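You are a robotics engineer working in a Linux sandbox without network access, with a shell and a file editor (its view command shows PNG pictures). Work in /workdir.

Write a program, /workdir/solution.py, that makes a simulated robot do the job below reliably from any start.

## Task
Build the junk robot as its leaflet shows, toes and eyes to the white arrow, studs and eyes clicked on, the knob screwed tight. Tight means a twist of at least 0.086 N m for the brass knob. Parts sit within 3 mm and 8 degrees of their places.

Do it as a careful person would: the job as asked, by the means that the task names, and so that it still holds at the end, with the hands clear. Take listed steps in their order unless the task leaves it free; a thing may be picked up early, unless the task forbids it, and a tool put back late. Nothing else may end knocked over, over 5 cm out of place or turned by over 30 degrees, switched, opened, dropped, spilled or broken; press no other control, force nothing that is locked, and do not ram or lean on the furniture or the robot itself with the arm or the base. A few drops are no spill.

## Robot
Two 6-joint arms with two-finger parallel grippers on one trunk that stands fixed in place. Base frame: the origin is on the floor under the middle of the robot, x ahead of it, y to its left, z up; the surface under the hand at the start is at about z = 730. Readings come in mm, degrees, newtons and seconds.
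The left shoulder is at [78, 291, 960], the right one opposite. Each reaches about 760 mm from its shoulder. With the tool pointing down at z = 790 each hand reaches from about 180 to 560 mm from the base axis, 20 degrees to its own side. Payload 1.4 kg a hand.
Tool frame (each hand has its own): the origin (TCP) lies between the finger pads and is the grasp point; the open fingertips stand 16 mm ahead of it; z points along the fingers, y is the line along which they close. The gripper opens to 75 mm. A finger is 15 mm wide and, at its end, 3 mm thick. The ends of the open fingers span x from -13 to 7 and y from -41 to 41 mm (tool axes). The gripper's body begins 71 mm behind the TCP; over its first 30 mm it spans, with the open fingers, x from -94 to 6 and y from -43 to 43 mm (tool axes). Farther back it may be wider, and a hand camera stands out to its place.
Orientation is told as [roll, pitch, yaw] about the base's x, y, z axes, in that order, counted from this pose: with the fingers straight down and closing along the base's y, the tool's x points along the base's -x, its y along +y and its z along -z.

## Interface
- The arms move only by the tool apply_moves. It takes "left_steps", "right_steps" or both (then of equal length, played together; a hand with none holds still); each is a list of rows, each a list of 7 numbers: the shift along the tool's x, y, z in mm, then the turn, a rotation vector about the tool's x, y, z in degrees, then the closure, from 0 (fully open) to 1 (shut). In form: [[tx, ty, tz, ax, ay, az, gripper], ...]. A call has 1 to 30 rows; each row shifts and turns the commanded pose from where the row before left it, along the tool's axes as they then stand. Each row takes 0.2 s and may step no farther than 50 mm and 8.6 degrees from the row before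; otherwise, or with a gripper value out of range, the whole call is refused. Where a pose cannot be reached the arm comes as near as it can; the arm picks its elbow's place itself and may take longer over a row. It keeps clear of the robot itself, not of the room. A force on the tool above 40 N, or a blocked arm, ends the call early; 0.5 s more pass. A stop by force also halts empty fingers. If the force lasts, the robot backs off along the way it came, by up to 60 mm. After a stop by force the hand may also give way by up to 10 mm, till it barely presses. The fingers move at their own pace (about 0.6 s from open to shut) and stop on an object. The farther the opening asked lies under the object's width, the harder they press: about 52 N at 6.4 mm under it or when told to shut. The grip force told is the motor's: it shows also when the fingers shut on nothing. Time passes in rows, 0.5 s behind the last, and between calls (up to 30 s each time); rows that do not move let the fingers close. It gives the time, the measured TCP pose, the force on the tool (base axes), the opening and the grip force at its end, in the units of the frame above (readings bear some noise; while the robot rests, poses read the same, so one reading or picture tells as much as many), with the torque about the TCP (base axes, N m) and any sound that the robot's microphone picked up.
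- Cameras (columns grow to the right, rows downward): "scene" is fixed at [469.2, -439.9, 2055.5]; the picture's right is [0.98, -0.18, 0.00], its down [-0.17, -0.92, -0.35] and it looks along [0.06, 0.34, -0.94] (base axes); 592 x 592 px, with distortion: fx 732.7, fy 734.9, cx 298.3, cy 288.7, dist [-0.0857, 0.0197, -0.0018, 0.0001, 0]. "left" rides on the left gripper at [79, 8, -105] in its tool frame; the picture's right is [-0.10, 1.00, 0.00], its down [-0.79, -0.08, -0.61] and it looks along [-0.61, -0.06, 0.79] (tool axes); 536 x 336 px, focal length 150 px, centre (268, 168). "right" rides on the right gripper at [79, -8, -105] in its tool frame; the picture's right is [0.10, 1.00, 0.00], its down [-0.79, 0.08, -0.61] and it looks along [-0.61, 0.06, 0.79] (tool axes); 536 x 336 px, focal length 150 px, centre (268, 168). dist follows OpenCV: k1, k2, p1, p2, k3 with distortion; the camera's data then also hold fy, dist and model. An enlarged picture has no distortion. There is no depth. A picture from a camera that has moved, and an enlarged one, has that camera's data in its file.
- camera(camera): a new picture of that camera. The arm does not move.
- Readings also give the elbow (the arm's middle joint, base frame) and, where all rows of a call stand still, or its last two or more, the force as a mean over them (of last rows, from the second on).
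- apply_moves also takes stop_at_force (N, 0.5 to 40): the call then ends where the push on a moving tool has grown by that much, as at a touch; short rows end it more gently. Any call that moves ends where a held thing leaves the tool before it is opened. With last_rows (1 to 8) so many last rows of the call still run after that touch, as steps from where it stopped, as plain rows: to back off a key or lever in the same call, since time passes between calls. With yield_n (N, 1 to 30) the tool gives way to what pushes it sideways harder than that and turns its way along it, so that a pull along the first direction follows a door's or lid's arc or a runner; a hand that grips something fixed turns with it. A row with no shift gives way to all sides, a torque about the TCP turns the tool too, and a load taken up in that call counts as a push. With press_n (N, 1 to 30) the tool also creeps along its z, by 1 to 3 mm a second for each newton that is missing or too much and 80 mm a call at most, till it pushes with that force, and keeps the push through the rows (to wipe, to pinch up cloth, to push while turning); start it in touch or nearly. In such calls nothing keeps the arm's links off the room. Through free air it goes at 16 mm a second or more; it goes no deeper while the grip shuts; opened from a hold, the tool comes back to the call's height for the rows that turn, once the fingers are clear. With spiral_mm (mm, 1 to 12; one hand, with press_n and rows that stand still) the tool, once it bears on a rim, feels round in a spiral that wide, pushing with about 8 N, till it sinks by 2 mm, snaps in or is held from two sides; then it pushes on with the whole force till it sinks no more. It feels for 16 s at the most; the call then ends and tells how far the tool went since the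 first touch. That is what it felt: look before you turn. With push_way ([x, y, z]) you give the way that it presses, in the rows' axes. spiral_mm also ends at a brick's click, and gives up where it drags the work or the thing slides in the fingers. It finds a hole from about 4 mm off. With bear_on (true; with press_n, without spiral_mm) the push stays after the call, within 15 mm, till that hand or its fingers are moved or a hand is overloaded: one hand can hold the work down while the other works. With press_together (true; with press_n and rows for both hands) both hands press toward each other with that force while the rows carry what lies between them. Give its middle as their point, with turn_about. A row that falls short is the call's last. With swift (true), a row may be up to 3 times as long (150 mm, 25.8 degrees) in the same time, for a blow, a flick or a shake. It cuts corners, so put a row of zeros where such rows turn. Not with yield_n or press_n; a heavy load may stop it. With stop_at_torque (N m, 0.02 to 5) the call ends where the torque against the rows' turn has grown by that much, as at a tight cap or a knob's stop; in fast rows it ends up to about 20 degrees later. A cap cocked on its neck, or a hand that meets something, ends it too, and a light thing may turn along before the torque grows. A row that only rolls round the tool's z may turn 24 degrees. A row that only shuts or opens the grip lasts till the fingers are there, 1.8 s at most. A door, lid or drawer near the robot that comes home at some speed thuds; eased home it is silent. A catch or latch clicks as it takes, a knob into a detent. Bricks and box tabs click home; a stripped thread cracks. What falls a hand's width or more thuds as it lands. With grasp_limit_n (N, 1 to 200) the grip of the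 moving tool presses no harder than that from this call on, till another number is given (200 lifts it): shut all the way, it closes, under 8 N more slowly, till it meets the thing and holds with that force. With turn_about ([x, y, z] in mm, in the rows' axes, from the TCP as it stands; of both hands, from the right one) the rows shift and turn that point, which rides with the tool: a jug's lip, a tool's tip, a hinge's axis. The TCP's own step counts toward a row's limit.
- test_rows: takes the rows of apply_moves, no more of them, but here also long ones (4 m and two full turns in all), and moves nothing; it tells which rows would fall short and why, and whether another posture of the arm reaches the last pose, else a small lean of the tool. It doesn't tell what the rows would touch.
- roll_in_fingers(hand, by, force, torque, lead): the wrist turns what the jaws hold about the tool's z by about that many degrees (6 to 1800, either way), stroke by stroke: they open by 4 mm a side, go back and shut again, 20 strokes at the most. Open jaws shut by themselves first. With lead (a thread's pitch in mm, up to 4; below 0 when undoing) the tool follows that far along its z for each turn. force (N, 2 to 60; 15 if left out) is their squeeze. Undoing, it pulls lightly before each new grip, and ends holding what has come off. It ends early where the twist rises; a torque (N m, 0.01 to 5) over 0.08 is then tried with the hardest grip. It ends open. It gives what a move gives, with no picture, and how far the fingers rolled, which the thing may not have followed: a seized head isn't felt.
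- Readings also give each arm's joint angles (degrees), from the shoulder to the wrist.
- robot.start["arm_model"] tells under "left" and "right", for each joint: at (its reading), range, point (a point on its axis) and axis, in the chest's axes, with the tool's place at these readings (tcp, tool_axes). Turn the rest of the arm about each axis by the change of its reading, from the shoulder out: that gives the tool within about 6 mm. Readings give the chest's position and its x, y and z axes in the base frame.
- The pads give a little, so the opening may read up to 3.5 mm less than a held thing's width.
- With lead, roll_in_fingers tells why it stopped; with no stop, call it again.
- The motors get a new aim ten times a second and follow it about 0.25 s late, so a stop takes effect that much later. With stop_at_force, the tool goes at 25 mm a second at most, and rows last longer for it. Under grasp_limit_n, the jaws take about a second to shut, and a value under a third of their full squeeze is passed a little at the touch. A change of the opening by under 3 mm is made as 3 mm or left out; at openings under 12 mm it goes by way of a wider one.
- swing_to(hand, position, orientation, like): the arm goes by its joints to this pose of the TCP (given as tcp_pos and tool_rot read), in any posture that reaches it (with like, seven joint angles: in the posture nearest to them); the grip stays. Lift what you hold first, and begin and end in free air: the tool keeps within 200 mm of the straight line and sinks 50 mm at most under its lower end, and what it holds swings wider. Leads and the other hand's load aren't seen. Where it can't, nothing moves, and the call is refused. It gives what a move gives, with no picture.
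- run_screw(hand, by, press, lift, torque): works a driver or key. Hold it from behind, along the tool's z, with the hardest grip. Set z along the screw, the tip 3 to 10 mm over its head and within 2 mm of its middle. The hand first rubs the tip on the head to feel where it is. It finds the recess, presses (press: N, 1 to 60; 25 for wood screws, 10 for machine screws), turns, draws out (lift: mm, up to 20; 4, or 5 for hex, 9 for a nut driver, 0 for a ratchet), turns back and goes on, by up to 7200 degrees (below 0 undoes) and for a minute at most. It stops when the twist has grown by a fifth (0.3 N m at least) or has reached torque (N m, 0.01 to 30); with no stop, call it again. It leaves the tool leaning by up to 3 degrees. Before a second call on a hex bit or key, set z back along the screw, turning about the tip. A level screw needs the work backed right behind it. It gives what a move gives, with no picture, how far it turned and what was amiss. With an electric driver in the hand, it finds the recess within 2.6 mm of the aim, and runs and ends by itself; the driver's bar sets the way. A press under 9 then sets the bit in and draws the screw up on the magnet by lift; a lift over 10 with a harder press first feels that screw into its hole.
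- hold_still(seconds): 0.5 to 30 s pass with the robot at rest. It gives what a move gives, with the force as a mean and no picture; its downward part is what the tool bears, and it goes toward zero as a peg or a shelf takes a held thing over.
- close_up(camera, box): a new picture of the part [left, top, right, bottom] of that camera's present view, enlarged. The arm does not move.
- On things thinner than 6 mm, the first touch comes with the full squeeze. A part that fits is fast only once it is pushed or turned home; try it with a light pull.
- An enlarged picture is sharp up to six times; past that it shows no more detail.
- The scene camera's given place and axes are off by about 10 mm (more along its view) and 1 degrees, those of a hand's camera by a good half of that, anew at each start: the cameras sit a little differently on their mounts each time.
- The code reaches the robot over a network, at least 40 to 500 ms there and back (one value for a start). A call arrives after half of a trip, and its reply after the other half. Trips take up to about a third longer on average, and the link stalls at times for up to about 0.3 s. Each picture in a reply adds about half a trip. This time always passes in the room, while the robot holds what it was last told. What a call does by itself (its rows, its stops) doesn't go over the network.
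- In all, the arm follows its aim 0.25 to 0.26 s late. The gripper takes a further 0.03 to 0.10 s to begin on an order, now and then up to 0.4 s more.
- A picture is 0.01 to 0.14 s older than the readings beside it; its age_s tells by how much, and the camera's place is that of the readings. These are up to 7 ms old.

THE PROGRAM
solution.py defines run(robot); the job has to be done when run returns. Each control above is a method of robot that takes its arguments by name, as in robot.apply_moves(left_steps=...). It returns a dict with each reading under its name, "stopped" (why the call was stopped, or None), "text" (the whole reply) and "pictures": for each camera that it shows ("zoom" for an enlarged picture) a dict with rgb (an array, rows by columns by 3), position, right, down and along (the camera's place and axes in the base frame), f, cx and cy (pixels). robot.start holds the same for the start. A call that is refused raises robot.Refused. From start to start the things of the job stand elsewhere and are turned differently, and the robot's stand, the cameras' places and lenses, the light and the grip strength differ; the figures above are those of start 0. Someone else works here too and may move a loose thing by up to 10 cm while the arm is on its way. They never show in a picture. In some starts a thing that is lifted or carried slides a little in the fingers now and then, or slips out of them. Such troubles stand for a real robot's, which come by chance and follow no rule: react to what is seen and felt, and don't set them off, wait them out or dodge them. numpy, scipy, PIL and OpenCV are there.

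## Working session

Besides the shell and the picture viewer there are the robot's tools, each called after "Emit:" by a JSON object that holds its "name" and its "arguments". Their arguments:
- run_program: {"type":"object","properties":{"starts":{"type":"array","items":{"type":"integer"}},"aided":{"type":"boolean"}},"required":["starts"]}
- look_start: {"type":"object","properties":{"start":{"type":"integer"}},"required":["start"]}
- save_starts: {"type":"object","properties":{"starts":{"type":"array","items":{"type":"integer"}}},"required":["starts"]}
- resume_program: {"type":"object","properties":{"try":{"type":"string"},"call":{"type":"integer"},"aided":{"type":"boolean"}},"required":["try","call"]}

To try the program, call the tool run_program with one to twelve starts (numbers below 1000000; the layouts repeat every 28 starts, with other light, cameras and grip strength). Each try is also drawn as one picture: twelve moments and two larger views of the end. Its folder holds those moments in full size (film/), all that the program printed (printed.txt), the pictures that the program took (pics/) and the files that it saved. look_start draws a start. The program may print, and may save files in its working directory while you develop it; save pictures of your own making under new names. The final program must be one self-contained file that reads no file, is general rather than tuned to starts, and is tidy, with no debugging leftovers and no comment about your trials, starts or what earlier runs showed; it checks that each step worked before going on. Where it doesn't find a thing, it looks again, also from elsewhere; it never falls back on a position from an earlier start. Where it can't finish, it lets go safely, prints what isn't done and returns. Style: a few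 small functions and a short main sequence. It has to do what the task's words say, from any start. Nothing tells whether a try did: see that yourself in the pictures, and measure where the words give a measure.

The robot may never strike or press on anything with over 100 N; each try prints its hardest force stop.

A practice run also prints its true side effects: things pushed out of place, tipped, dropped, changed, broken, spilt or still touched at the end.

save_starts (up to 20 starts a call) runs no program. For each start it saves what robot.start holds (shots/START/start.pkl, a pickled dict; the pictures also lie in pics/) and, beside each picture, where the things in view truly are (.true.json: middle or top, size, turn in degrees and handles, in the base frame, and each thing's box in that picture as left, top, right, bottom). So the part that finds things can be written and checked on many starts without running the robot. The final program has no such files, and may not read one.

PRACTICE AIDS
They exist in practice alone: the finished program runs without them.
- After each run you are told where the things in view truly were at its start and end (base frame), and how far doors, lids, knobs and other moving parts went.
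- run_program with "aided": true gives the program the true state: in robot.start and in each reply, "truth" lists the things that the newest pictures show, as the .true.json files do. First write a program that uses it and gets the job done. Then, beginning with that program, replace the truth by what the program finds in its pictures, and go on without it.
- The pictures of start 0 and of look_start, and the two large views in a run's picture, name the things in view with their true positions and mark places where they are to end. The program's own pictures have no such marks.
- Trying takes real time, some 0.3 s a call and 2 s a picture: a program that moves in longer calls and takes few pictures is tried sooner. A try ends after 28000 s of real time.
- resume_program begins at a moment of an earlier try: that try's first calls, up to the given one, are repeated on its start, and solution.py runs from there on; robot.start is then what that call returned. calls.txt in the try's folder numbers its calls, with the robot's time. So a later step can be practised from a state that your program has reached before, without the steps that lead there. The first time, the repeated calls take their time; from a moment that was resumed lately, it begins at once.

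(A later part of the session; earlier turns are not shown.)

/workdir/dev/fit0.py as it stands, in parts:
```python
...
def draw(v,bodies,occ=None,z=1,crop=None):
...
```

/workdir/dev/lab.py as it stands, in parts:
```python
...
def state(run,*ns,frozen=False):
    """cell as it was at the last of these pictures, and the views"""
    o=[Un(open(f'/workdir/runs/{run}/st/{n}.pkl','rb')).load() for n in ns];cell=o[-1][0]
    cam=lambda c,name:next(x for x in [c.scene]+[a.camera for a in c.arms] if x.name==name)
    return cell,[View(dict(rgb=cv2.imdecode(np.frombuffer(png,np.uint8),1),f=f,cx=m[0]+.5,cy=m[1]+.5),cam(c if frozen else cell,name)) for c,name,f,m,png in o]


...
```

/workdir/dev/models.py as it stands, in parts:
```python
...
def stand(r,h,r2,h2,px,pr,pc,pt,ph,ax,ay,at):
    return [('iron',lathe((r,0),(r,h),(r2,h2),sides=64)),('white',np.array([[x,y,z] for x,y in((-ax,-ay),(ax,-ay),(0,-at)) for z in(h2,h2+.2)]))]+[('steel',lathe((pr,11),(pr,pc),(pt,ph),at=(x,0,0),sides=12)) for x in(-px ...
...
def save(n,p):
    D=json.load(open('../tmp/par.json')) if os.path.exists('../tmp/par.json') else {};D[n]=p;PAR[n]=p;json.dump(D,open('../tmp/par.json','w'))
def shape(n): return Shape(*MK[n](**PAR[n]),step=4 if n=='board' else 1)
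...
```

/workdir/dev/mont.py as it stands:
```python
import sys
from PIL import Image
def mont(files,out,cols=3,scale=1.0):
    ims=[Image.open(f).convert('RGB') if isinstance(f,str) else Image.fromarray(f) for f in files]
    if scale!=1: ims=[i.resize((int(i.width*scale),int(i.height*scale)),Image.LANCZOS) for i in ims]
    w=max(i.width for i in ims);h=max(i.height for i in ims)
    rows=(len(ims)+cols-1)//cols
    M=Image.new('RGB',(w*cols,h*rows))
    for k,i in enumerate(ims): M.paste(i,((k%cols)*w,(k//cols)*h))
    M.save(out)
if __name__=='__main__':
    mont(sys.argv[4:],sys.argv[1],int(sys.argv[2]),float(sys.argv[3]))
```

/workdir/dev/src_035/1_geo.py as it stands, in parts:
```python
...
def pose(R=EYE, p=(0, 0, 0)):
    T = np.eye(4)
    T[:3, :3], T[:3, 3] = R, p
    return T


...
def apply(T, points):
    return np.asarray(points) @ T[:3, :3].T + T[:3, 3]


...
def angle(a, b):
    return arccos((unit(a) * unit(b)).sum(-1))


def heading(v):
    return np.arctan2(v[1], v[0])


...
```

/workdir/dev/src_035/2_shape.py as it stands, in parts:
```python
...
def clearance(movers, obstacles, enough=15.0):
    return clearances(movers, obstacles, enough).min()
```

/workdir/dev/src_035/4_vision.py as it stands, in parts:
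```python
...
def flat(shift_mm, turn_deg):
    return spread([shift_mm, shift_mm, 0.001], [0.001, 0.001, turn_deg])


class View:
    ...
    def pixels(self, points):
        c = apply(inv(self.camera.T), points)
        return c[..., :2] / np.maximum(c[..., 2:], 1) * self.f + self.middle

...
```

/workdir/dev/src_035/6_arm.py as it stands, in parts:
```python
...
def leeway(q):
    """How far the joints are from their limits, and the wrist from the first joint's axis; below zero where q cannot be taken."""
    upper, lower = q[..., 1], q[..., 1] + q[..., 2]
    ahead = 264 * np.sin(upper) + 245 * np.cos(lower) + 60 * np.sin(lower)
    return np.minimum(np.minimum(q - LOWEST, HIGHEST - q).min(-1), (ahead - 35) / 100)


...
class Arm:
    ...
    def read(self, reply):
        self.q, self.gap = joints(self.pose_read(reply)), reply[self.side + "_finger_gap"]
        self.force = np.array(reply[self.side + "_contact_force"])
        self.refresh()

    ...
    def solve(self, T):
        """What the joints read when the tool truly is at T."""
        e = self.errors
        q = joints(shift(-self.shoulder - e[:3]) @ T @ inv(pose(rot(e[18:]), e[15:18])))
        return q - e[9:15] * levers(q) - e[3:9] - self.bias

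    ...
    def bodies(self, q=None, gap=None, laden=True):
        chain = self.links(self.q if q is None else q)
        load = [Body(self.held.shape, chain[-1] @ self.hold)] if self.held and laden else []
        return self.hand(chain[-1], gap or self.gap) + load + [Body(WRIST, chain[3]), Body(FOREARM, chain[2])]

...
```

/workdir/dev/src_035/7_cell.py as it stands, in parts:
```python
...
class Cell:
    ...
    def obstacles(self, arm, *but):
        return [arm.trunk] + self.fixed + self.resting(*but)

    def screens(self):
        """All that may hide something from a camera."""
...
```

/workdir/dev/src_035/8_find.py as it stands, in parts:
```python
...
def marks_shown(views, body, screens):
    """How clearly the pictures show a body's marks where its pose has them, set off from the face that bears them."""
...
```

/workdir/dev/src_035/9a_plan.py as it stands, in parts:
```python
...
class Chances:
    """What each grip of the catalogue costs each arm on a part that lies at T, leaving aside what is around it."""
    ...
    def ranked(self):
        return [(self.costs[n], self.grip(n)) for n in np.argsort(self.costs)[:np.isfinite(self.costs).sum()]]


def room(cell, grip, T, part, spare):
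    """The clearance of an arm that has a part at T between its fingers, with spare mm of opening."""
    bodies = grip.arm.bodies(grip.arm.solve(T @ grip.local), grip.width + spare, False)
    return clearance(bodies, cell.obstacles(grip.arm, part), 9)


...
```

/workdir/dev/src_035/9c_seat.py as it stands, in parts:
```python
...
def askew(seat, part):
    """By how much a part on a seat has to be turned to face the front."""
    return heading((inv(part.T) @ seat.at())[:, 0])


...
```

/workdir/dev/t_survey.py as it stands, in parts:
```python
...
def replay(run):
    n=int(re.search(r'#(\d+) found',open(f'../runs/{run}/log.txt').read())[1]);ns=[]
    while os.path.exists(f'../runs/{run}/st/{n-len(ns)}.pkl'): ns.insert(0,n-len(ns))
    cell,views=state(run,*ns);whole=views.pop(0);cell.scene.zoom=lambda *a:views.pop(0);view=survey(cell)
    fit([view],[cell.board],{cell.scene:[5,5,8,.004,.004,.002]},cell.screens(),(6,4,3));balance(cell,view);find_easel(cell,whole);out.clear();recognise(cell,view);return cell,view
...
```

```bash
cd /workdir/dev; ls ../runs/036_start184/ov | sed -n 1,70p | tr '\n' ' '; R=../runs/036_start184/ov; python3 mont.py /tmp/m.png 1 1 $R/0161_work.jpg $R/0263_work.jpg $R/0346_work.jpg $R/0363_work.jpg; grep -n "stand\|board\|errors" ../runs/036_start184/log.txt | head -20; sed -n 1,30p ../runs/036_start184/log.txt | cut -c1-260
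```

```text
0099_hand.jpg 0102_hand.jpg 0103_exam.jpg 0105_hand.jpg 0108_hand.jpg 0109_exam.jpg 0111_hand.jpg 0114_hand.jpg 0115_exam.jpg 0117_hand.jpg 0120_hand.jpg 0121_exam.jpg 0123_hand.jpg 0126_hand.jpg 0127_exam.jpg 0129_hand.jpg 0132_hand.jpg 0133_exam.jpg 0135_hand.jpg 0138_hand.jpg 0139_exam.jpg 0145_hand.jpg 0146_see.jpg 0148_see.jpg 0152_hold.jpg 0157_hold.jpg 0158_hand.jpg 0159_hand.jpg 0161_work.jpg 0167_work.jpg 0171_hold.jpg 0171_work.jpg 0174_work.jpg 0184_hand.jpg 0185_hold.jpg 0189_see.jpg 0207_hand.jpg 0208_see.jpg 0210_see.jpg 0237_hand.jpg 0240_hand.jpg 0241_exam.jpg 0246_hand.jpg 0247_see.jpg 0249_see.jpg 0253_hold.jpg 0259_hold.jpg 0260_hand.jpg 0261_hand.jpg 0263_work.jpg 0268_work.jpg 0271_work.jpg 0279_hand.jpg 0280_hold.jpg 0284_see.jpg 0302_hand.jpg 0303_see.jpg 0305_see.jpg 0313_hold.jpg 0317_hold.jpg 0318_hand.jpg 0319_hand.jpg 0321_work.jpg 0337_work.jpg 0343_work.jpg 0346_work.jpg 0349_work.jpg 0354_work.jpg 0357_work.jpg 0360_work.jpg 1:#0 board [1679, 971]
2:#27 board [0.6]
8:#27 found iron stand 0.56 [413.89 147.81 791.1 ] 0.0 True
#0 board [1679, 971]
#27 board [0.6]
#27 found spring arm 0.67 [585.24  63.89 747.84] 0.54 True
#27 found spring arm 0.67 [618.1   26.94 748.1 ] 0.0 True
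#27   marks [ 50.22   0.     0.   -25.77]
#27 found spice tin 0.56 [545.06 116.05 760.1 ] 0.0 True
#27   marks [ -4.6 -26.4]
#27 found iron stand 0.56 [413.89 147.81 791.1 ] 0.0 True
#27   marks [ 5.   19.06]
#27 found tea tin 0.46 [349.39 328.78 824.2 ] 0.0 False
#27 found shoulder stud 0.65 [330.18  33.59 748.05] 0.0 True
#27 found bell dome 0.65 [264.52 298.63 753.1 ] 0.0 True
#27 found shoulder stud 0.65 [398.37  -9.21 748.05] 0.0 True
#27   marks [ 15. -10.]
#27 found copper shoe 0.63 [ 470.5  -146.14  745.01] 25.82 False
#27   marks [ 15. -10.]
#27 found copper shoe 0.58 [308.05 108.68 748.15] 0.0 True
#27 found china bead 0.57 [283.87  26.63 749.1 ] 0.0 True
#27 found brass knob 0.56 [532.38 207.93 753.05] 0.0 False
#27   marks [ 25.59 -20.59]
#27 found eye 0.55 [459.23 -17.09 747.45] 0.0 True
#27 found blue bead 0.53 [312.02 247.01 749.1 ] 0.0 True
#27 found china bead 0.53 [232.09 196.16 749.1 ] 0.0 True
#27 found red reel 0.51 [226.59 251.7  758.1 ] 0.0 True
#27 found red cog 0.49 [485.17  62.13 748.1 ] 0.0 False
#27 found red reel 0.47 [204.73 117.23 758.1 ] 0.0 False
#27 found collar cog 0.45 [434.97  38.33 748.1 ] 0.0 False
#27   marks [4.69 0.25]
#27 found eye 0.39 [578.39 -48.41 740.88] 55.95 False
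#53 [ 5.84 26.45  2.04] [-2.73  0.03  0.    0.72 -0.89  1.42  0.    0.85  0.35  4.32  1.43  0.  ] [ 1.59  0.38 -1.38] [ 0.05 -0.31 -0.02]
```

View /tmp/m.png

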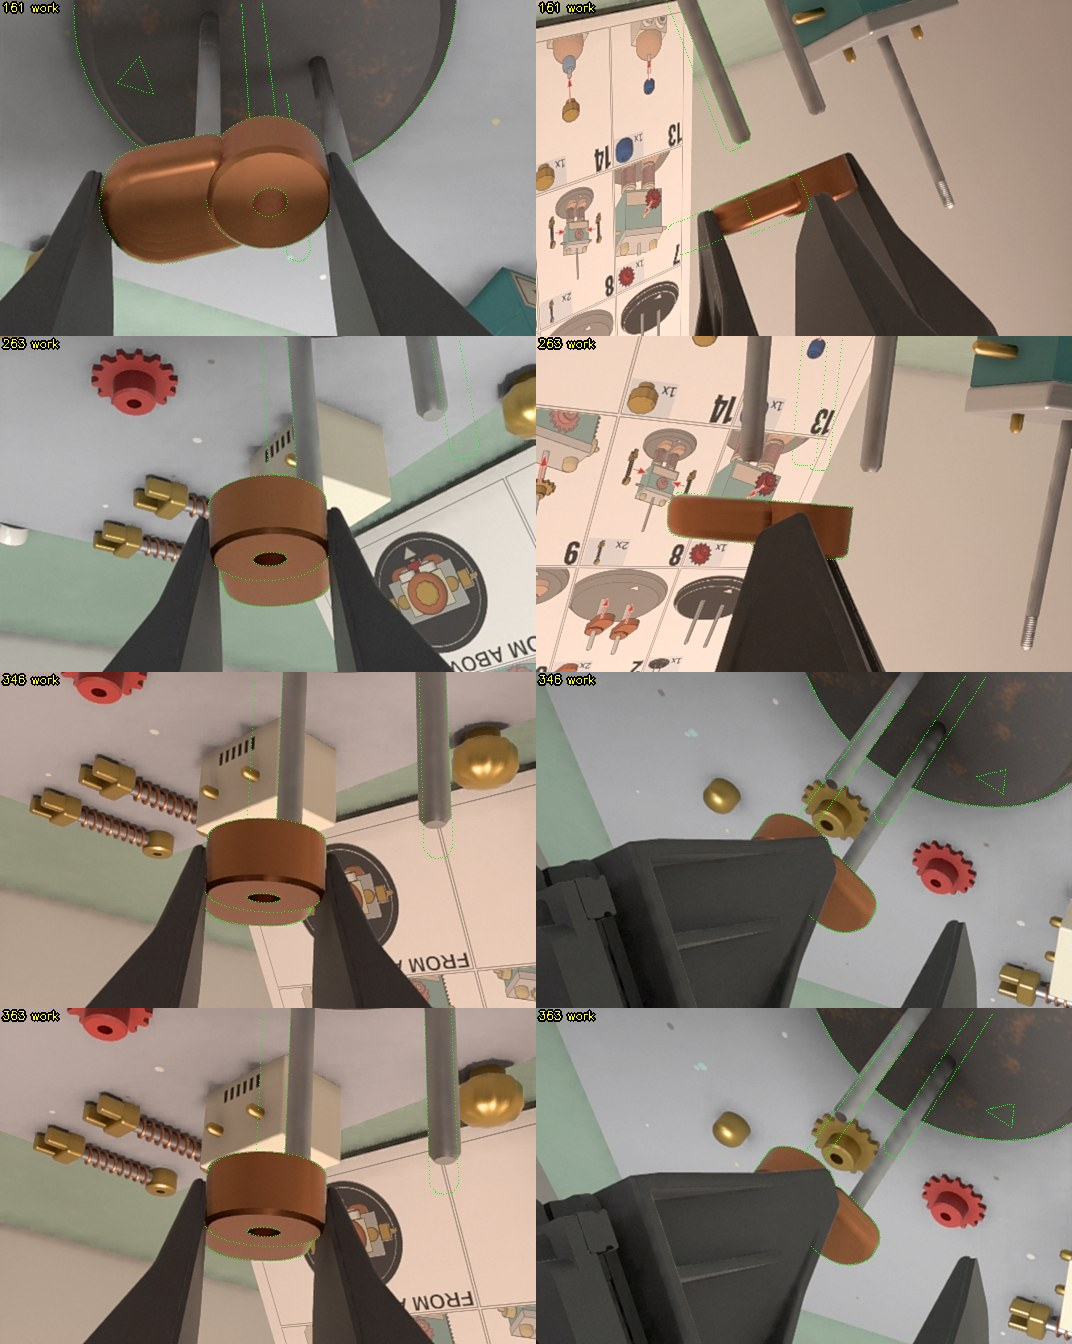

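```bash
cd /workdir/dev; cat t_last.py t_survey.py; cat src/4_vision.py; grep -h -B1 "found iron stand" ../runs/03[046]_start*/log.txt | grep marks | awk '{print $3,$4,$5}' | tr '\n' ';'
```

```text
"""rebuild the survey whose tiles start at or after call n"""
from lab import *
def name(run,n): 
    p=f'../runs/{run}/st/{n}.pkl';return Un(open(p,'rb')).load()[1] if os.path.exists(p) else None
def last(run,n):
    while name(run,n)!='scene': n+=1
    ns=[n]
    while name(run,ns[-1]+1)=='scene': ns.append(ns[-1]+1)
    cell,views=state(run,*ns);cell.scene.zoom=lambda *a:views.pop(0);return cell,survey(cell),ns
if __name__=='__main__':
    cell,v,ns=last(sys.argv[1],int(sys.argv[2]));print(ns,v.size);Image.fromarray(draw(v,cell.resting()+[cell.board,cell.easel],cell.screens())).save('/tmp/a.png')
"""replay the first survey of stored runs"""
from lab import *
import re
out=[];main.log=lambda *a:out.append(a)
def replay(run):
    n=int(re.search(r'#(\d+) found',open(f'../runs/{run}/log.txt').read())[1]);ns=[]
    while os.path.exists(f'../runs/{run}/st/{n-len(ns)}.pkl'): ns.insert(0,n-len(ns))
    cell,views=state(run,*ns);whole=views.pop(0);cell.scene.zoom=lambda *a:views.pop(0);view=survey(cell)
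    fit([view],[cell.board],{cell.scene:[5,5,8,.004,.004,.002]},cell.screens(),(6,4,3));balance(cell,view);find_easel(cell,whole);out.clear();recognise(cell,view);return cell,view
if __name__=='__main__':
  for s in sys.argv[2:]:
    run=f'{sys.argv[1]}_start{s}';cell,view=replay(run);tr=json.load(open(glob.glob(f'../shots/{s}/pics/*scene*.true.json')[0]))
    tr=tr if isinstance(tr,list) else next(v for v in tr.values() if isinstance(v,list))
    st=next(t for t in tr if 'stand' in str(t.get('name')))
    print(s,round(heading(cell.stand.T[:,0])/DEG,1),{k:v for k,v in st.items() if 'turn' in k or 'yaw' in k},[(b[1][:3],a[1].round(),round(b[4])) for a,b in zip(out,out[1:]) if a[0]=='  marks' and b[1] in('eye','iron stand')])
# ---------------------------------------------------------------- fitting shapes to pictures

def spread(shift_mm, turn_deg):
    return np.r_[np.broadcast_to(shift_mm, 3), np.broadcast_to(turn_deg, 3) * DEG]


def spread_in(T, shift_mm, turn_deg):
    """The covariance of a spread that is given along the axes of T."""
    axes = block_diag(T[:3, :3], T[:3, :3]) * spread(shift_mm, turn_deg)
    return axes @ axes.T


def flat(shift_mm, turn_deg):
    return spread([shift_mm, shift_mm, 0.001], [0.001, 0.001, turn_deg])


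class View:
    """An enlarged picture and the camera that took it."""

    def __init__(self, picture, camera):
        self.rgb, self.f, self.camera = picture["rgb"], picture["f"], camera
        self.middle = np.array([picture["cx"], picture["cy"]]) - 0.5
        self.size = np.array(self.rgb.shape[1::-1])
        self.smooth = cv2.GaussianBlur(self.rgb.astype(np.float32), (0, 0), 0.7)

    def pixels(self, points):
        c = apply(inv(self.camera.T), points)
        return c[..., :2] / np.maximum(c[..., 2:], 1) * self.f + self.middle

    def colours(self, pixels):
        return cv2.remap(self.smooth, pixels.astype(np.float32), None, cv2.INTER_LINEAR,
                         borderMode=cv2.BORDER_REPLICATE) * self.camera.gain

    def inside(self, pixels, margin=3):
        return ((pixels > margin) & (pixels < self.size - 1 - margin)).all(-1)

    def covers(self, body):
        depth = apply(inv(self.camera.T), body.centre)[2] - body.shape.radius
        return depth < 10 or self.inside(self.pixels(body.centre), -1.5 * self.f * body.shape.radius / depth)


def tints(rgb):
    red, green, blue = np.moveaxis(np.log(rgb + 12), -1, 0)
    return red - green, blue - green, (red + green + blue) / 3 - np.float32(np.log(140))


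def likeness(tint, colour):
    """From 0 to 1, how well tints go with an entry of COLOURS; glare may have paled them."""
    (a, b, light), (red, blue, slack, least, most) = tint, colour
    depth = np.clip((a * red + b * blue) / (red ** 2 + blue ** 2 + 1e-9), 0.9 - 6 * np.minimum(slack, 0.06), 1.3)
    off = ((a - depth * red) ** 2 + (b - depth * blue) ** 2) / slack ** 2
    return np.exp(-0.5 * (off + ((light - np.clip(light, least, most)) / 0.15) ** 2))


def visible(eye, points, bodies):
    """Which points none of the bodies hide from the eye."""
    rays, lengths, seen = unit(points - eye), norm(points - eye), np.ones(len(points), bool)
    for body in bodies:
        i = np.flatnonzero(passes(eye, rays, lengths, body.centre, body.shape.radius) & seen)
        if len(i):
            seen[i] = ~body.shape.hides(apply(inv(body.T), eye), rays[i] @ body.T[:3, :3], lengths[i])
    return seen


def outline(view, body, others, most=250):
    """Points on a body's visible outline and creases: place, pixel, outward direction, piece."""
    eye, rows, R = view.camera.T[:3, 3], body.shape.edges, body.T[:3, :3]
    back = unit(apply(inv(body.T), eye) - rows[:, :3])
    f, g = (back * rows[:, 6:9]).sum(1), (back * rows[:, 9:12]).sum(1)
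    sharp = (rows[:, 6:9] * rows[:, 9:12]).sum(1) < body.shape.crease
    rows = rows[(f * g < 0) | ((f > 0.15) & (g > 0.15) & sharp)]
    points = apply(body.T, rows[:, :3])
    pixels = view.pixels(points)
    i = np.flatnonzero(view.inside(pixels))
    i = i[np.sort(np.unique(pixels[i] // 2 @ [1, 4096], return_index=True)[1])[:2 * most]]
    i = i[visible(eye, points[i], {body, *others})][:most]
    rows, points, pixels = rows[i], points[i], pixels[i]
    across = unit(view.pixels(points + 0.01 * rows[:, 3:6] @ R.T) - pixels)[:, ::-1] * [1, -1]
    out = view.pixels(points + 0.01 * (rows[:, 6:9] + rows[:, 9:12]) @ R.T) - pixels
    return points, pixels, across * np.sign((out * across).sum(1))[:, None], rows[:, -1].astype(int)


def contrast(a, b):
    """How much two colours differ; shading counts little."""
    d = a - b
    grey = d.mean(-1, keepdims=True)
    return norm(2 * (d - grey) + 0.6 * grey)


def edges_near(view, pixels, across, expected, reach):
    """Edges of the picture across each outline point: which point, offset in pixels, strength."""
    line = pixels[:, None] + across[:, None] * np.arange(-reach - 2, reach + 3)[:, None]
    side = across[:, None, ::-1] * [1, -1]
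    left, right = view.colours(line - side), view.colours(line + side)
    colour = (left + right) / 2
    slope = np.maximum(contrast(colour[:, 2:], colour[:, :-2]) - contrast(left, right)[:, 1:-1], 0)
    a, b, c = slope[:, :-2], slope[:, 1:-1], slope[:, 2:]
    level = b / (colour[:, 2:-2].mean(2) + 25)
    i, k = np.nonzero((b >= a) & (b > c) & (level > 0.02))
    offset = k - reach + (a - c)[i, k] / (2 * (a - 2 * b + c)[i, k])
    inner, outer = (likeness(tints(colour[i, k + n]), expected[i].T) if len(i) else 0 for n in (0, 4))
    vivid = norm(expected[i, :2]) > 0.25
    level = level[i, k] * (0.25 + 0.75 * inner) * (1 - 0.5 * outer * vivid)
    return i, offset, level / (level + 0.06) * (0.7 + 0.3 * inner)


def search(J, i, offset, strength, reach, covariance):
    """The change of poses, drawn from their spread, that lays most outline points on edges."""
    table = np.zeros((len(J), 2 * reach + 3), np.float32)
    table[i, np.rint(offset).astype(int) + reach + 1] = strength ** 2
    some = RANDOM.permutation(len(J))[:200]
    tries = RANDOM.standard_normal((1000, J.shape[1])) @ np.linalg.cholesky(covariance).T
    for blur in np.maximum(reach / np.array([4, 6, 9, 13, 20]), 0.8):
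        wide = cv2.GaussianBlur(cv2.dilate(table[some], np.ones((1, 2 * int(blur) + 1))), (0, 1), blur)
        wide[:, [0, -1]] = 0
        column = np.clip(np.rint(tries @ J[some].T).astype(int) + reach + 1, 0, 2 * reach + 2)
        best = tries[np.argsort(-wide[np.arange(len(some)), column].sum(1))[:50]]
        a, b, c = best[RANDOM.integers(0, 50, (3, 950))]
        tries = np.vstack([best, a + 0.4 * (b - c)])
    return best[0]


def fit(views, bodies, free, others=(), reaches=(12, 5, 3)):
    """Move the free bodies and cameras until the outlines of the bodies lie on the pictures' edges.

    free gives for each the spread of its shift and turn. Returns each body's share of matched outline.
    """
    covariance = block_diag(*[np.diag(np.square(s)) if np.ndim(s) == 1 else s for s in free.values()])
    prior, x = np.linalg.inv(covariance), np.zeros(len(covariance))
    before = [(b.local @ inv(b.T), b.T) for b in free]
    for reach in reaches:
        found, total = [], 0
        for view in views:
            for n, body in enumerate(bodies):
                points, pixels, across, piece = outline(view, body, [*bodies, *others]) if view.covers(body) else [[]] * 4
                if len(points) < 4:
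                    continue
                c = apply(inv(view.camera.T), points)
                g = np.c_[across, -(across * c[:, :2]).sum(1) / c[:, 2]] * view.f / c[:, 2:] @ view.camera.T[:3, :3].T
                J = np.hstack([np.c_[g, np.cross(points - b.T[:3, 3], g)] * (body.rides(b) - (b is view.camera))
                               for b in free])
                i, offset, strength = edges_near(view, pixels, across, body.shape.colours[piece], reach)
                found.append((J, np.full(len(J), n), i + total, offset, strength))
                total += len(J)
        if not found:
            return np.zeros(len(bodies))
        J, owner, i, offset, strength = map(np.concatenate, zip(*found))
        step = search(J, i, offset, strength, reach, covariance) if reach == reaches[0] > 6 else 0 * x
        for blur in np.geomspace(max(reach / 5, 1), max(reach / 12, 0.7), 6):
            pull = strength ** 2 * np.exp(-0.5 * ((offset - (J @ step)[i]) / blur) ** 2)
            weight = np.bincount(i, pull, total)
            aim = np.bincount(i, pull * offset, total) / (weight + 1e-12)
            weight = weight / (weight + 0.15)
            A = J.T * weight / (2 * blur) ** 2
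            step = np.linalg.solve(A @ J + prior, A @ aim - prior @ x)
        x += step
        for b, (to_carrier, T), change in zip(free, before, x.reshape(-1, 6)):
            b.local = rigid(to_carrier @ twisted(T, change))
    return np.bincount(owner, weight, len(bodies)) / (np.bincount(owner, minlength=len(bodies)) + 5)


def agreement(view, body, others):
    """The share of a body's outline that lies on a picture's edges; a half where too little of it shows."""
    count = len(outline(view, body, others)[0])
    return (fit([view], [body], {view.camera: spread(0.01, 0.001)}, others, (3,))[0] * (count + 5) + 10) / (count + 20)


def keep_best(bodies, attempt, variants, enough=np.inf):
    """Try variants of a fit, each from the bodies' present poses, until one scores enough. Returns the best score."""
    def put(poses):
        for body, local in zip(bodies, poses):
            body.local = local

    start, results = [body.local for body in bodies], []
    for variant in variants:
        put(start)
        results.append((attempt(variant), [body.local for body in bodies]))
        if results[-1][0] > enough:
            break
    score, best = max(results, key=lambda r: r[0])
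    put(best)
    return score


def surface(view, body, others, most=300):
    """Colours seen on a body's visible surface, and the piece of each."""
    eye, rows = view.camera.T[:3, 3], body.shape.skin
    rows = rows[(unit(apply(inv(body.T), eye) - rows[:, :3]) * rows[:, 3:6]).sum(1) > 0.25]
    rows = rows[view.inside(view.pixels(apply(body.T, rows[:, :3])))][:most]
    rows = rows[visible(eye, apply(body.T, rows[:, :3]), {body, *others})]
    if not len(rows):
        return np.zeros((0, 3)), np.zeros(0, int)
    return view.colours(view.pixels(apply(body.T, rows[None, :, :3])))[0], rows[:, -1].astype(int)


def colour_match(views, body, others):
    """From 0 to 1, how well the pictures show a body's colours where it is thought to be."""
    colours, piece = map(np.concatenate, zip(*[surface(view, body, others) for view in views]))
    names = np.array([p.colour for p in body.shape.pieces])[piece]
    like = likeness(tints(colours), body.shape.colours[piece].T)
    groups = [like[names == name] for name in set(names) - set(VAGUE)]
    return sum(g.sum() / np.sqrt(len(g)) for g in groups) / (sum(np.sqrt(len(g)) for g in groups) + 0.5)
[25.51 3.11] ;[22.19 8.37] ;[24.85 3.46] ;[24.49 3.69] ;[23.87 7.36] ;[25.29 7.85] ;[23.04 0.64] ;[11.1 4.69] ;[13.08 3.13] ;[ 25.97 -24.8;[ 27.12 -24.8;[25.49 -8.8 ];[ 26.2 -24.8];[ 27.34 -24.8;[ 18.57 -25.6;[ 27.44 -24.8;[ 27.23 -24.8;[ 27.49 -24.8;[ 21.69 -23.2;[ 26.86 -24.8;[ 27.6 -24.8];[ 26.53 -24.8;[ 27.19 -25.6;[ 27.64 -24.8;[ 22.78 -24.8;[ 27.04 -24.8;[ 27.01 -24.8;[ -4.6 -26.4];[ 25.55 -25.6;
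```

```bash
cd /workdir/dev; cat > t_.py <<'E'
from t_survey import *
cell,view=replay('036_start184');st=cell.stand
print(heading(st.T[:,0])/DEG)
T=st.T;scr=[b for b in cell.screens() if b is not st]
for turn in range(0,360,12):
    st.T=T@pose(rot(Z*turn*DEG));s=fit([view],[st],{st:flat(1.5,6)},scr,(14,5,3))[0];print(turn,round(heading(st.T[:,0])/DEG),round(s,3),round(marks_shown([view],st,scr),1),end=' | ')
st.T=T;p=view.pixels(st.centre).astype(int);a=draw(view,[st],cell.screens());b=view.rgb
c=np.hstack([x[max(p[1]-150,0):p[1]+150,max(p[0]-150,0):p[0]+150] for x in(a,b)]);Image.fromarray(cv2.resize(c,None,fx=2,fy=2)).save('/tmp/a.png')
E
python3 t_.py
```

```text
80.40100809411685
0 81 0.596 -9.6 | 12 81 0.598 -7.2 | 24 105 0.481 -24.8 | 36 124 0.534 -22.3 | 48 129 0.576 -15.2 | 60 131 0.577 -13.7 | 72 137 0.542 -9.6 | 84 164 0.463 -24.8 | 96 164 0.458 -24.8 | 108 -171 0.422 -26.4 | 120 -163 0.416 -26.4 | 132 -146 0.419 -26.4 | 144 -128 0.467 -26.4 | 156 -128 0.466 -26.4 | 168 -100 0.552 -26.4 | 180 -99 0.55 -26.4 | 192 -99 0.55 -26.4 | 204 -73 0.461 -27.2 | 216 -60 0.509 -20.7 | 228 -48 0.601 21.0 | 240 -48 0.604 21.0 | 252 -42 0.533 6.7 | 264 -16 0.462 -25.6 | 276 0 0.443 -25.6 | 288 8 0.441 -25.6 | 300 18 0.435 -25.6 | 312 34 0.437 -25.6 | 324 52 0.476 -24.8 | 336 80 0.6 -11.2 | 348 80 0.602 -9.6 | 
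```

View /tmp/a.png

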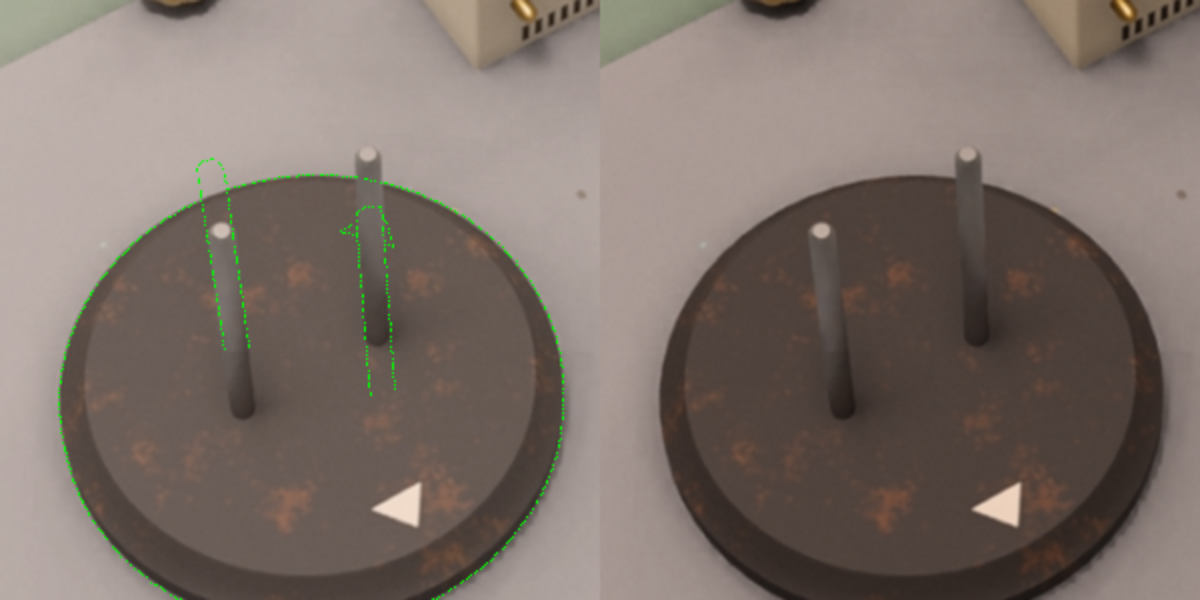

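```bash
cd /workdir/dev; ls ../runs/036_start172/st | sort -n | tr '\n' ' ' | cut -c1-900; cat > t_.py <<'E'
from lab import *
main.log=lambda*a:0
cell,v=state('036_start172',236);seat=cell.seats[0];p=seat.part
print([a.shoulder+a.errors[:3] for a in cell.arms],cell.stand.T[:3,3],heading(cell.stand.T[:,0])/DEG,askew(seat,p)/DEG)
def show():
    for c,g in Chances(cell,SHOE,p.T).ranked()[:40]:
        print(g.arm.side,round(c,2),g.width,apply(g.local,11*Z).round(),'lean',round(angle(g.local[:3,2],-Z)/DEG),'x',g.local[:3,0].round(1),'lee',round(leeway(g.arm.solve(p.T@g.local))/DEG),'room',[round(room(cell,g,p.T,p,s),1) for s in (14,10)],[b.shape.name if hasattr(b.shape,'name') else '?' for b in cell.obstacles(g.arm,p) if clearance(g.arm.bodies(g.arm.solve(p.T@g.local),g.width+14,False),[b],9)<2.5])
show()
E
python3 t_.py
```

```text
3.pkl 5.pkl 8.pkl 10.pkl 16.pkl 17.pkl 18.pkl 19.pkl 20.pkl 21.pkl 22.pkl 23.pkl 24.pkl 25.pkl 26.pkl 31.pkl 33.pkl 35.pkl 37.pkl 39.pkl 41.pkl 44.pkl 46.pkl 48.pkl 50.pkl 52.pkl 54.pkl 60.pkl 62.pkl 64.pkl 66.pkl 68.pkl 70.pkl 72.pkl 74.pkl 76.pkl 78.pkl 80.pkl 82.pkl 87.pkl 88.pkl 89.pkl 90.pkl 91.pkl 92.pkl 93.pkl 94.pkl 95.pkl 96.pkl 99.pkl 100.pkl 102.pkl 103.pkl 105.pkl 106.pkl 108.pkl 109.pkl 111.pkl 112.pkl 114.pkl 115.pkl 118.pkl 119.pkl 121.pkl 122.pkl 124.pkl 125.pkl 127.pkl 128.pkl 130.pkl 131.pkl 133.pkl 134.pkl 136.pkl 137.pkl 139.pkl 140.pkl 142.pkl 143.pkl 145.pkl 146.pkl 148.pkl 149.pkl 151.pkl 152.pkl 154.pkl 155.pkl 157.pkl 158.pkl 160.pkl 161.pkl 163.pkl 164.pkl 165.pkl 166.pkl 168.pkl 169.pkl 174.pkl 175.pkl 177.pkl 184.pkl 190.pkl 191.pkl 192.pkl 193.pkl 194.pkl 203.pkl 204.pkl 209.pkl 210.pkl 212.pkl 213.pkl 215.pkl 216.pkl 218.pkl 219.pkl 221.pkl 222.pkl 226.pkl 2
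[array([ 59.76, 352.68, 962.28]), array([  41.71, -252.95,  961.51])] [446.63 228.49 742.  ] -133.0649747840657 9.02667114005894
left 0.11 24.0 [ -0. -13.   7.] lean 0 x [-0. -1.  0.] lee 30 room [np.float64(-6.4), np.float64(-6.4)] ['iron stand']
left 0.11 24.0 [-0. -1.  7.] lean 0 x [-0. -1.  0.] lee 29 room [np.float64(-6.4), np.float64(-6.4)] ['iron stand']
left 0.19 24.0 [-0. -0.  8.] lean 8 x [-0.  -1.  -0.1] lee 39 room [np.float64(-4.8), np.float64(-4.8)] ['iron stand']
left 0.19 24.0 [ -0. -12.   8.] lean 8 x [-0.  -1.  -0.1] lee 40 room [np.float64(-3.3), np.float64(-3.3)] ['iron stand']
left 0.23 24.0 [ -0. -13.   8.] lean 8 x [-0.  -1.   0.1] lee 20 room [np.float64(-6.8), np.float64(-6.8)] ['iron stand']
left 0.25 24.0 [-0. -1.  8.] lean 8 x [-0.  -1.   0.1] lee 17 room [np.float64(-4.5), np.float64(-4.5)] ['iron stand']
left 0.28 24.0 [-0.  0.  8.] lean 15 x [-0.  -1.  -0.3] lee 49 room [np.float64(-2.6), np.float64(-2.6)] ['iron stand']
left 0.28 24.0 [ -0. -12.   8.] lean 15 x [-0.  -1.  -0.3] lee 50 room [np.float64(-0.8), np.float64(-0.3)] ['iron stand']
left 0.37 24.0 [-0.  1.  9.] lean 23 x [-0.  -0.9 -0.4] lee 59 room [np.float64(-1.0), np.float64(-0.7)] ['iron stand']
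left 0.37 24.0 [ -0. -11.   9.] lean 23 x [-0.  -0.9 -0.4] lee 59 room [np.float64(1.7), np.float64(2.5)] ['iron stand']
left 0.46 45.4 [  0. -11.   7.] lean 0 x [ 1.  -0.2  0. ] lee 31 room [np.float64(-6.4), np.float64(-6.4)] ['iron stand']
left 0.46 24.0 [-0.  1.  9.] lean 30 x [-0.  -0.9 -0.5] lee 55 room [np.float64(0.8), np.float64(1.2)] ['iron stand', 'tea tin']
left 0.46 24.0 [ -0. -11.   9.] lean 30 x [-0.  -0.9 -0.5] lee 52 room [np.float64(0.3), np.float64(0.3)] ['tea tin']
left 0.46 45.4 [  0. -11.   7.] lean 0 x [ 1. -0.  0.] lee 32 room [np.float64(-6.4), np.float64(-6.4)] ['iron stand']
left 0.48 45.4 [  0. -11.   7.] lean 0 x [1.  0.2 0. ] lee 33 room [np.float64(-6.4), np.float64(-6.4)] ['iron stand']
left 0.54 45.4 [  0. -11.   8.] lean 8 x [ 1.  -0.2 -0.1] lee 40 room [np.float64(-4.6), np.float64(-4.6)] ['iron stand']
left 0.55 45.4 [  0. -11.   8.] lean 8 x [ 1.  -0.  -0.1] lee 39 room [np.float64(-4.8), np.float64(-4.8)] ['iron stand']
left 0.56 24.0 [-0.  1.  9.] lean 38 x [-0.  -0.8 -0.6] lee 48 room [np.float64(-2.3), np.float64(-2.3)] ['tea tin']
left 0.56 24.0 [ -0. -11.   9.] lean 38 x [-0.  -0.8 -0.6] lee 46 room [np.float64(-3.6), np.float64(-3.6)] ['tea tin']
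left 0.56 45.4 [  0. -11.   8.] lean 8 x [ 1.   0.2 -0.1] lee 39 room [np.float64(-5.1), np.float64(-5.1)] ['iron stand']
left 0.57 45.4 [  1. -11.   8.] lean 8 x [ 1.  -0.   0.1] lee 23 room [np.float64(-4.9), np.float64(-4.9)] ['iron stand']
left 0.57 45.4 [  1. -11.   8.] lean 8 x [1.  0.2 0.1] lee 26 room [np.float64(-3.3), np.float64(-3.3)] ['iron stand']
left 0.57 45.4 [  1. -11.   8.] lean 8 x [ 1.  -0.2  0.1] lee 21 room [np.float64(-5.5), np.float64(-5.5)] ['iron stand']
left 0.6 24.0 [ -0. -13.   8.] lean 15 x [-0.  -1.   0.3] lee 8 room [np.float64(-6.2), np.float64(-6.2)] ['iron stand']
left 0.63 45.4 [ -0. -11.   8.] lean 15 x [ 1.  -0.2 -0.3] lee 49 room [np.float64(-1.7), np.float64(-1.7)] ['iron stand']
left 0.64 45.4 [ -0. -11.   8.] lean 15 x [ 1.  -0.  -0.3] lee 47 room [np.float64(-2.2), np.float64(-2.2)] ['iron stand']
left 0.66 24.0 [-0.  1. 10.] lean 45 x [-0.  -0.7 -0.7] lee 42 room [np.float64(-3.2), np.float64(-3.2)] ['tea tin']
left 0.66 45.4 [ -0. -11.   8.] lean 15 x [ 1.   0.2 -0.3] lee 44 room [np.float64(-2.7), np.float64(-2.7)] ['iron stand']
left 0.66 24.0 [ -0. -11.  10.] lean 45 x [-0.  -0.7 -0.7] lee 40 room [np.float64(-9.7), np.float64(-9.7)] ['tea tin']
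left 0.7 45.4 [  1. -10.   8.] lean 15 x [1.  0.2 0.3] lee 19 room [np.float64(2.1), np.float64(2.1)] ['iron stand']
left 0.72 45.4 [ -1. -11.   9.] lean 23 x [ 0.9 -0.2 -0.4] lee 58 room [np.float64(-9.7), np.float64(-9.7)] ['iron stand']
left 0.74 45.4 [ -1. -11.   9.] lean 23 x [ 0.9 -0.  -0.4] lee 54 room [np.float64(-7.0), np.float64(-7.0)] ['iron stand']
left 0.75 45.4 [  1. -11.   8.] lean 15 x [ 1.  -0.   0.3] lee 14 room [np.float64(2.1), np.float64(2.1)] ['iron stand']
left 0.76 24.0 [-0.  1. 10.] lean 53 x [-0.  -0.6 -0.8] lee 36 room [np.float64(-4.3), np.float64(-4.3)] ['tea tin']
left 0.76 45.4 [ -1. -11.   9.] lean 23 x [ 0.9  0.2 -0.4] lee 49 room [np.float64(-4.9), np.float64(-4.9)] ['iron stand']
left 0.76 24.0 [ -0. -11.  10.] lean 53 x [-0.  -0.6 -0.8] lee 34 room [np.float64(-10.2), np.float64(-10.2)] ['tea tin']
left 0.82 45.4 [ -1. -11.   9.] lean 30 x [ 0.9 -0.2 -0.5] lee 54 room [np.float64(-11.5), np.float64(-11.5)] ['iron stand']
left 0.84 45.4 [ -1. -11.   9.] lean 30 x [ 0.9 -0.  -0.5] lee 56 room [np.float64(-12.7), np.float64(-12.7)] ['iron stand']
left 0.85 24.0 [-0. -1.  8.] lean 15 x [-0.  -1.   0.3] lee 5 room [np.float64(-2.4), np.float64(-1.7)] ['iron stand']
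left 0.86 45.4 [ -1. -11.   9.] lean 30 x [ 0.9  0.2 -0.5] lee 47 room [np.float64(-12.1), np.float64(-12.1)] ['iron stand']
```

```bash
cd /workdir/dev; cat > t_.py <<'E'
import re,glob
for f in sorted(glob.glob('../runs/03[046]_start*/log.txt')):
    t=open(f).read()
    for blk in re.split(r'==== seat ',t)[1:]:
        if not re.match(r'\d+ copper',blk): continue
        g=re.findall(r'gap ([\d.]+) ([\d.]+)',blk.split(' seat 0.')[0]);m=re.findall(r'mounting ([\d.]+) ([\d.]+)',blk);s=re.findall(r'seat 0\.\d+ \[.*?\] \[(.*?)\]',blk);l=re.findall(r'lean (-?[\d.]+)',blk)
        w=re.findall(r'work [\d.]+ \[(.*?)\]',blk.split(' seat 0.')[0])
        if s: print(f[8:20],blk[0],'w',g[-1][1],'lean',l[-1],'rel',m[-1][1],'z',w[-1].split()[-1],[x.split()[-1] for x in s][:5])
E
python3 t_.py
```

```text
030_start14/ 0 w 45.4 lean 30.0 rel 6.0 z -74.37 ['-2.81']
030_start14/ 1 w 24.0 lean 22.5 rel 20.7 z -58.95 ['4.39']
030_start15/ 0 w 24.0 lean 22.5 rel 20.7 z -59.81 ['-1.03']
030_start15/ 1 w 24.0 lean 22.5 rel 20.7 z -59.44 ['-1.81']
030_start17/ 0 w 24.0 lean 22.5 rel 20.7 z -57.89 ['-0.53']
030_start17/ 1 w 24.0 lean 30.0 rel 20.7 z -64.55 ['0.98']
030_start18/ 0 w 45.4 lean 30.0 rel 6.0 z -74.25 ['-0.62']
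030_start18/ 1 w 24.0 lean 22.5 rel 20.7 z -57.12 ['-0.28']
030_start19/ 0 w 24.0 lean 22.5 rel 20.7 z -61.32 ['-2.15']
030_start19/ 1 w 45.4 lean -15.0 rel 0 z -80.87 ['-0.64']
030_start20/ 0 w 24.0 lean 30.0 rel 0 z -81.01 ['0.76']
030_start20/ 1 w 24.0 lean 22.5 rel 20.7 z -58.85 ['1.07']
030_start21/ 0 w 24.0 lean 30.0 rel 0 z -78.84 ['-0.24']
030_start21/ 1 w 24.0 lean 30.0 rel 0 z -78.54 ['-1.14']
030_start22/ 0 w 24.0 lean 45.0 rel 0 z -65.04 ['10.14', '9.51', '8.84', '6.9', '6.58']
030_start23/ 0 w 24.0 lean 30.0 rel 20.7 z -59.25 ['-1.34']
030_start23/ 1 w 24.0 lean 22.5 rel 20.7 z -58.97 ['1.15']
034_start147 0 w 45.4 lean 30.0 rel 6.0 z -75.17 ['0.36']
034_start147 1 w 24.0 lean 22.5 rel 20.7 z -59.16 ['0.14']
034_start150 0 w 24.0 lean 30.0 rel 0 z -80.56 ['0.1']
034_start150 1 w 24.0 lean 60.0 rel 20.7 z -59.38 ['0.2']
034_start151 0 w 24.0 lean 22.5 rel 20.7 z -61.03 ['0.34']
034_start151 1 w 24.0 lean 22.5 rel 20.7 z -59.5 ['0.41']
034_start153 0 w 24.0 lean 22.5 rel 20.7 z -58.01 ['-1.75']
034_start153 1 w 24.0 lean 22.5 rel 20.7 z -61.5 ['0.07']
034_start159 0 w 24.0 lean 22.5 rel 0 z -80.74 ['0.4']
034_start159 1 w 45.4 lean -15.0 rel 20.7 z -59.92 ['1.29']
034_start163 0 w 24.0 lean 15.0 rel 20.7 z -59.4 ['0.12']
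034_start163 1 w 24.0 lean 22.5 rel 20.7 z -59.83 ['0.73']
034_start164 0 w 45.4 lean 0.0 rel 20.7 z -58.96 ['-3.38']
034_start164 1 w 24.0 lean 22.5 rel 20.7 z -60.62 ['0.04']
034_start165 0 w 24.0 lean 45.0 rel 0 z -80.26 ['9.32', '17.37', '14.55', '15.88', '15.63']
034_start166 0 w 24.0 lean -22.5 rel 0 z -81.11 ['1.24']
034_start166 1 w 24.0 lean 37.5 rel 0 z -78.45 ['0.31']
034_start167 0 w 24.0 lean 30.0 rel 0 z -77.37 ['-0.29']
034_start167 1 w 24.0 lean 30.0 rel 0 z -80.21 ['0.18']
036_start169 0 w 24.0 lean 30.0 rel 20.7 z -58.39 ['-0.96']
036_start169 1 w 24.0 lean -15.0 rel 20.7 z -58.91 ['-0.45']
036_start170 0 w 45.4 lean 15.0 rel 20.7 z -59.64 ['0.71']
036_start170 1 w 24.0 lean -15.0 rel 0 z -80.9 ['2.07']
036_start171 0 w 24.0 lean 45.0 rel 0 z -79.57 ['-0.51']
036_start171 1 w 24.0 lean 45.0 rel 0 z -80.9 ['0.07']
036_start172 0 w 45.4 lean 15.0 rel 20.7 z -59.04 ['-9.03', '-9.12', '-9.16', '-8.95', '-8.57']
036_start173 0 w 24.0 lean -22.5 rel 0 z -81.27 ['-1.14']
036_start173 1 w 24.0 lean 30.0 rel 20.7 z -59.04 ['-1.16']
036_start176 0 w 24.0 lean 37.5 rel 0 z -79.62 ['-0.43']
036_start176 1 w 24.0 lean -15.0 rel 0 z -81.37 ['1.47']
036_start177 0 w 24.0 lean -15.0 rel 20.7 z -58.96 ['2.']
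036_start177 1 w 24.0 lean -22.5 rel 0 z -80.48 ['-0.7']
036_start183 0 w 24.0 lean 45.0 rel 0 z -79.72 ['-1.04']
036_start183 1 w 24.0 lean 15.0 rel 20.7 z -59.49 ['-0.32']
036_start191 0 w 45.4 lean 45.0 rel 35.4 z -46.13 ['3.96']
036_start191 1 w 24.0 lean 30.0 rel 0 z -80.11 ['1.09']
```

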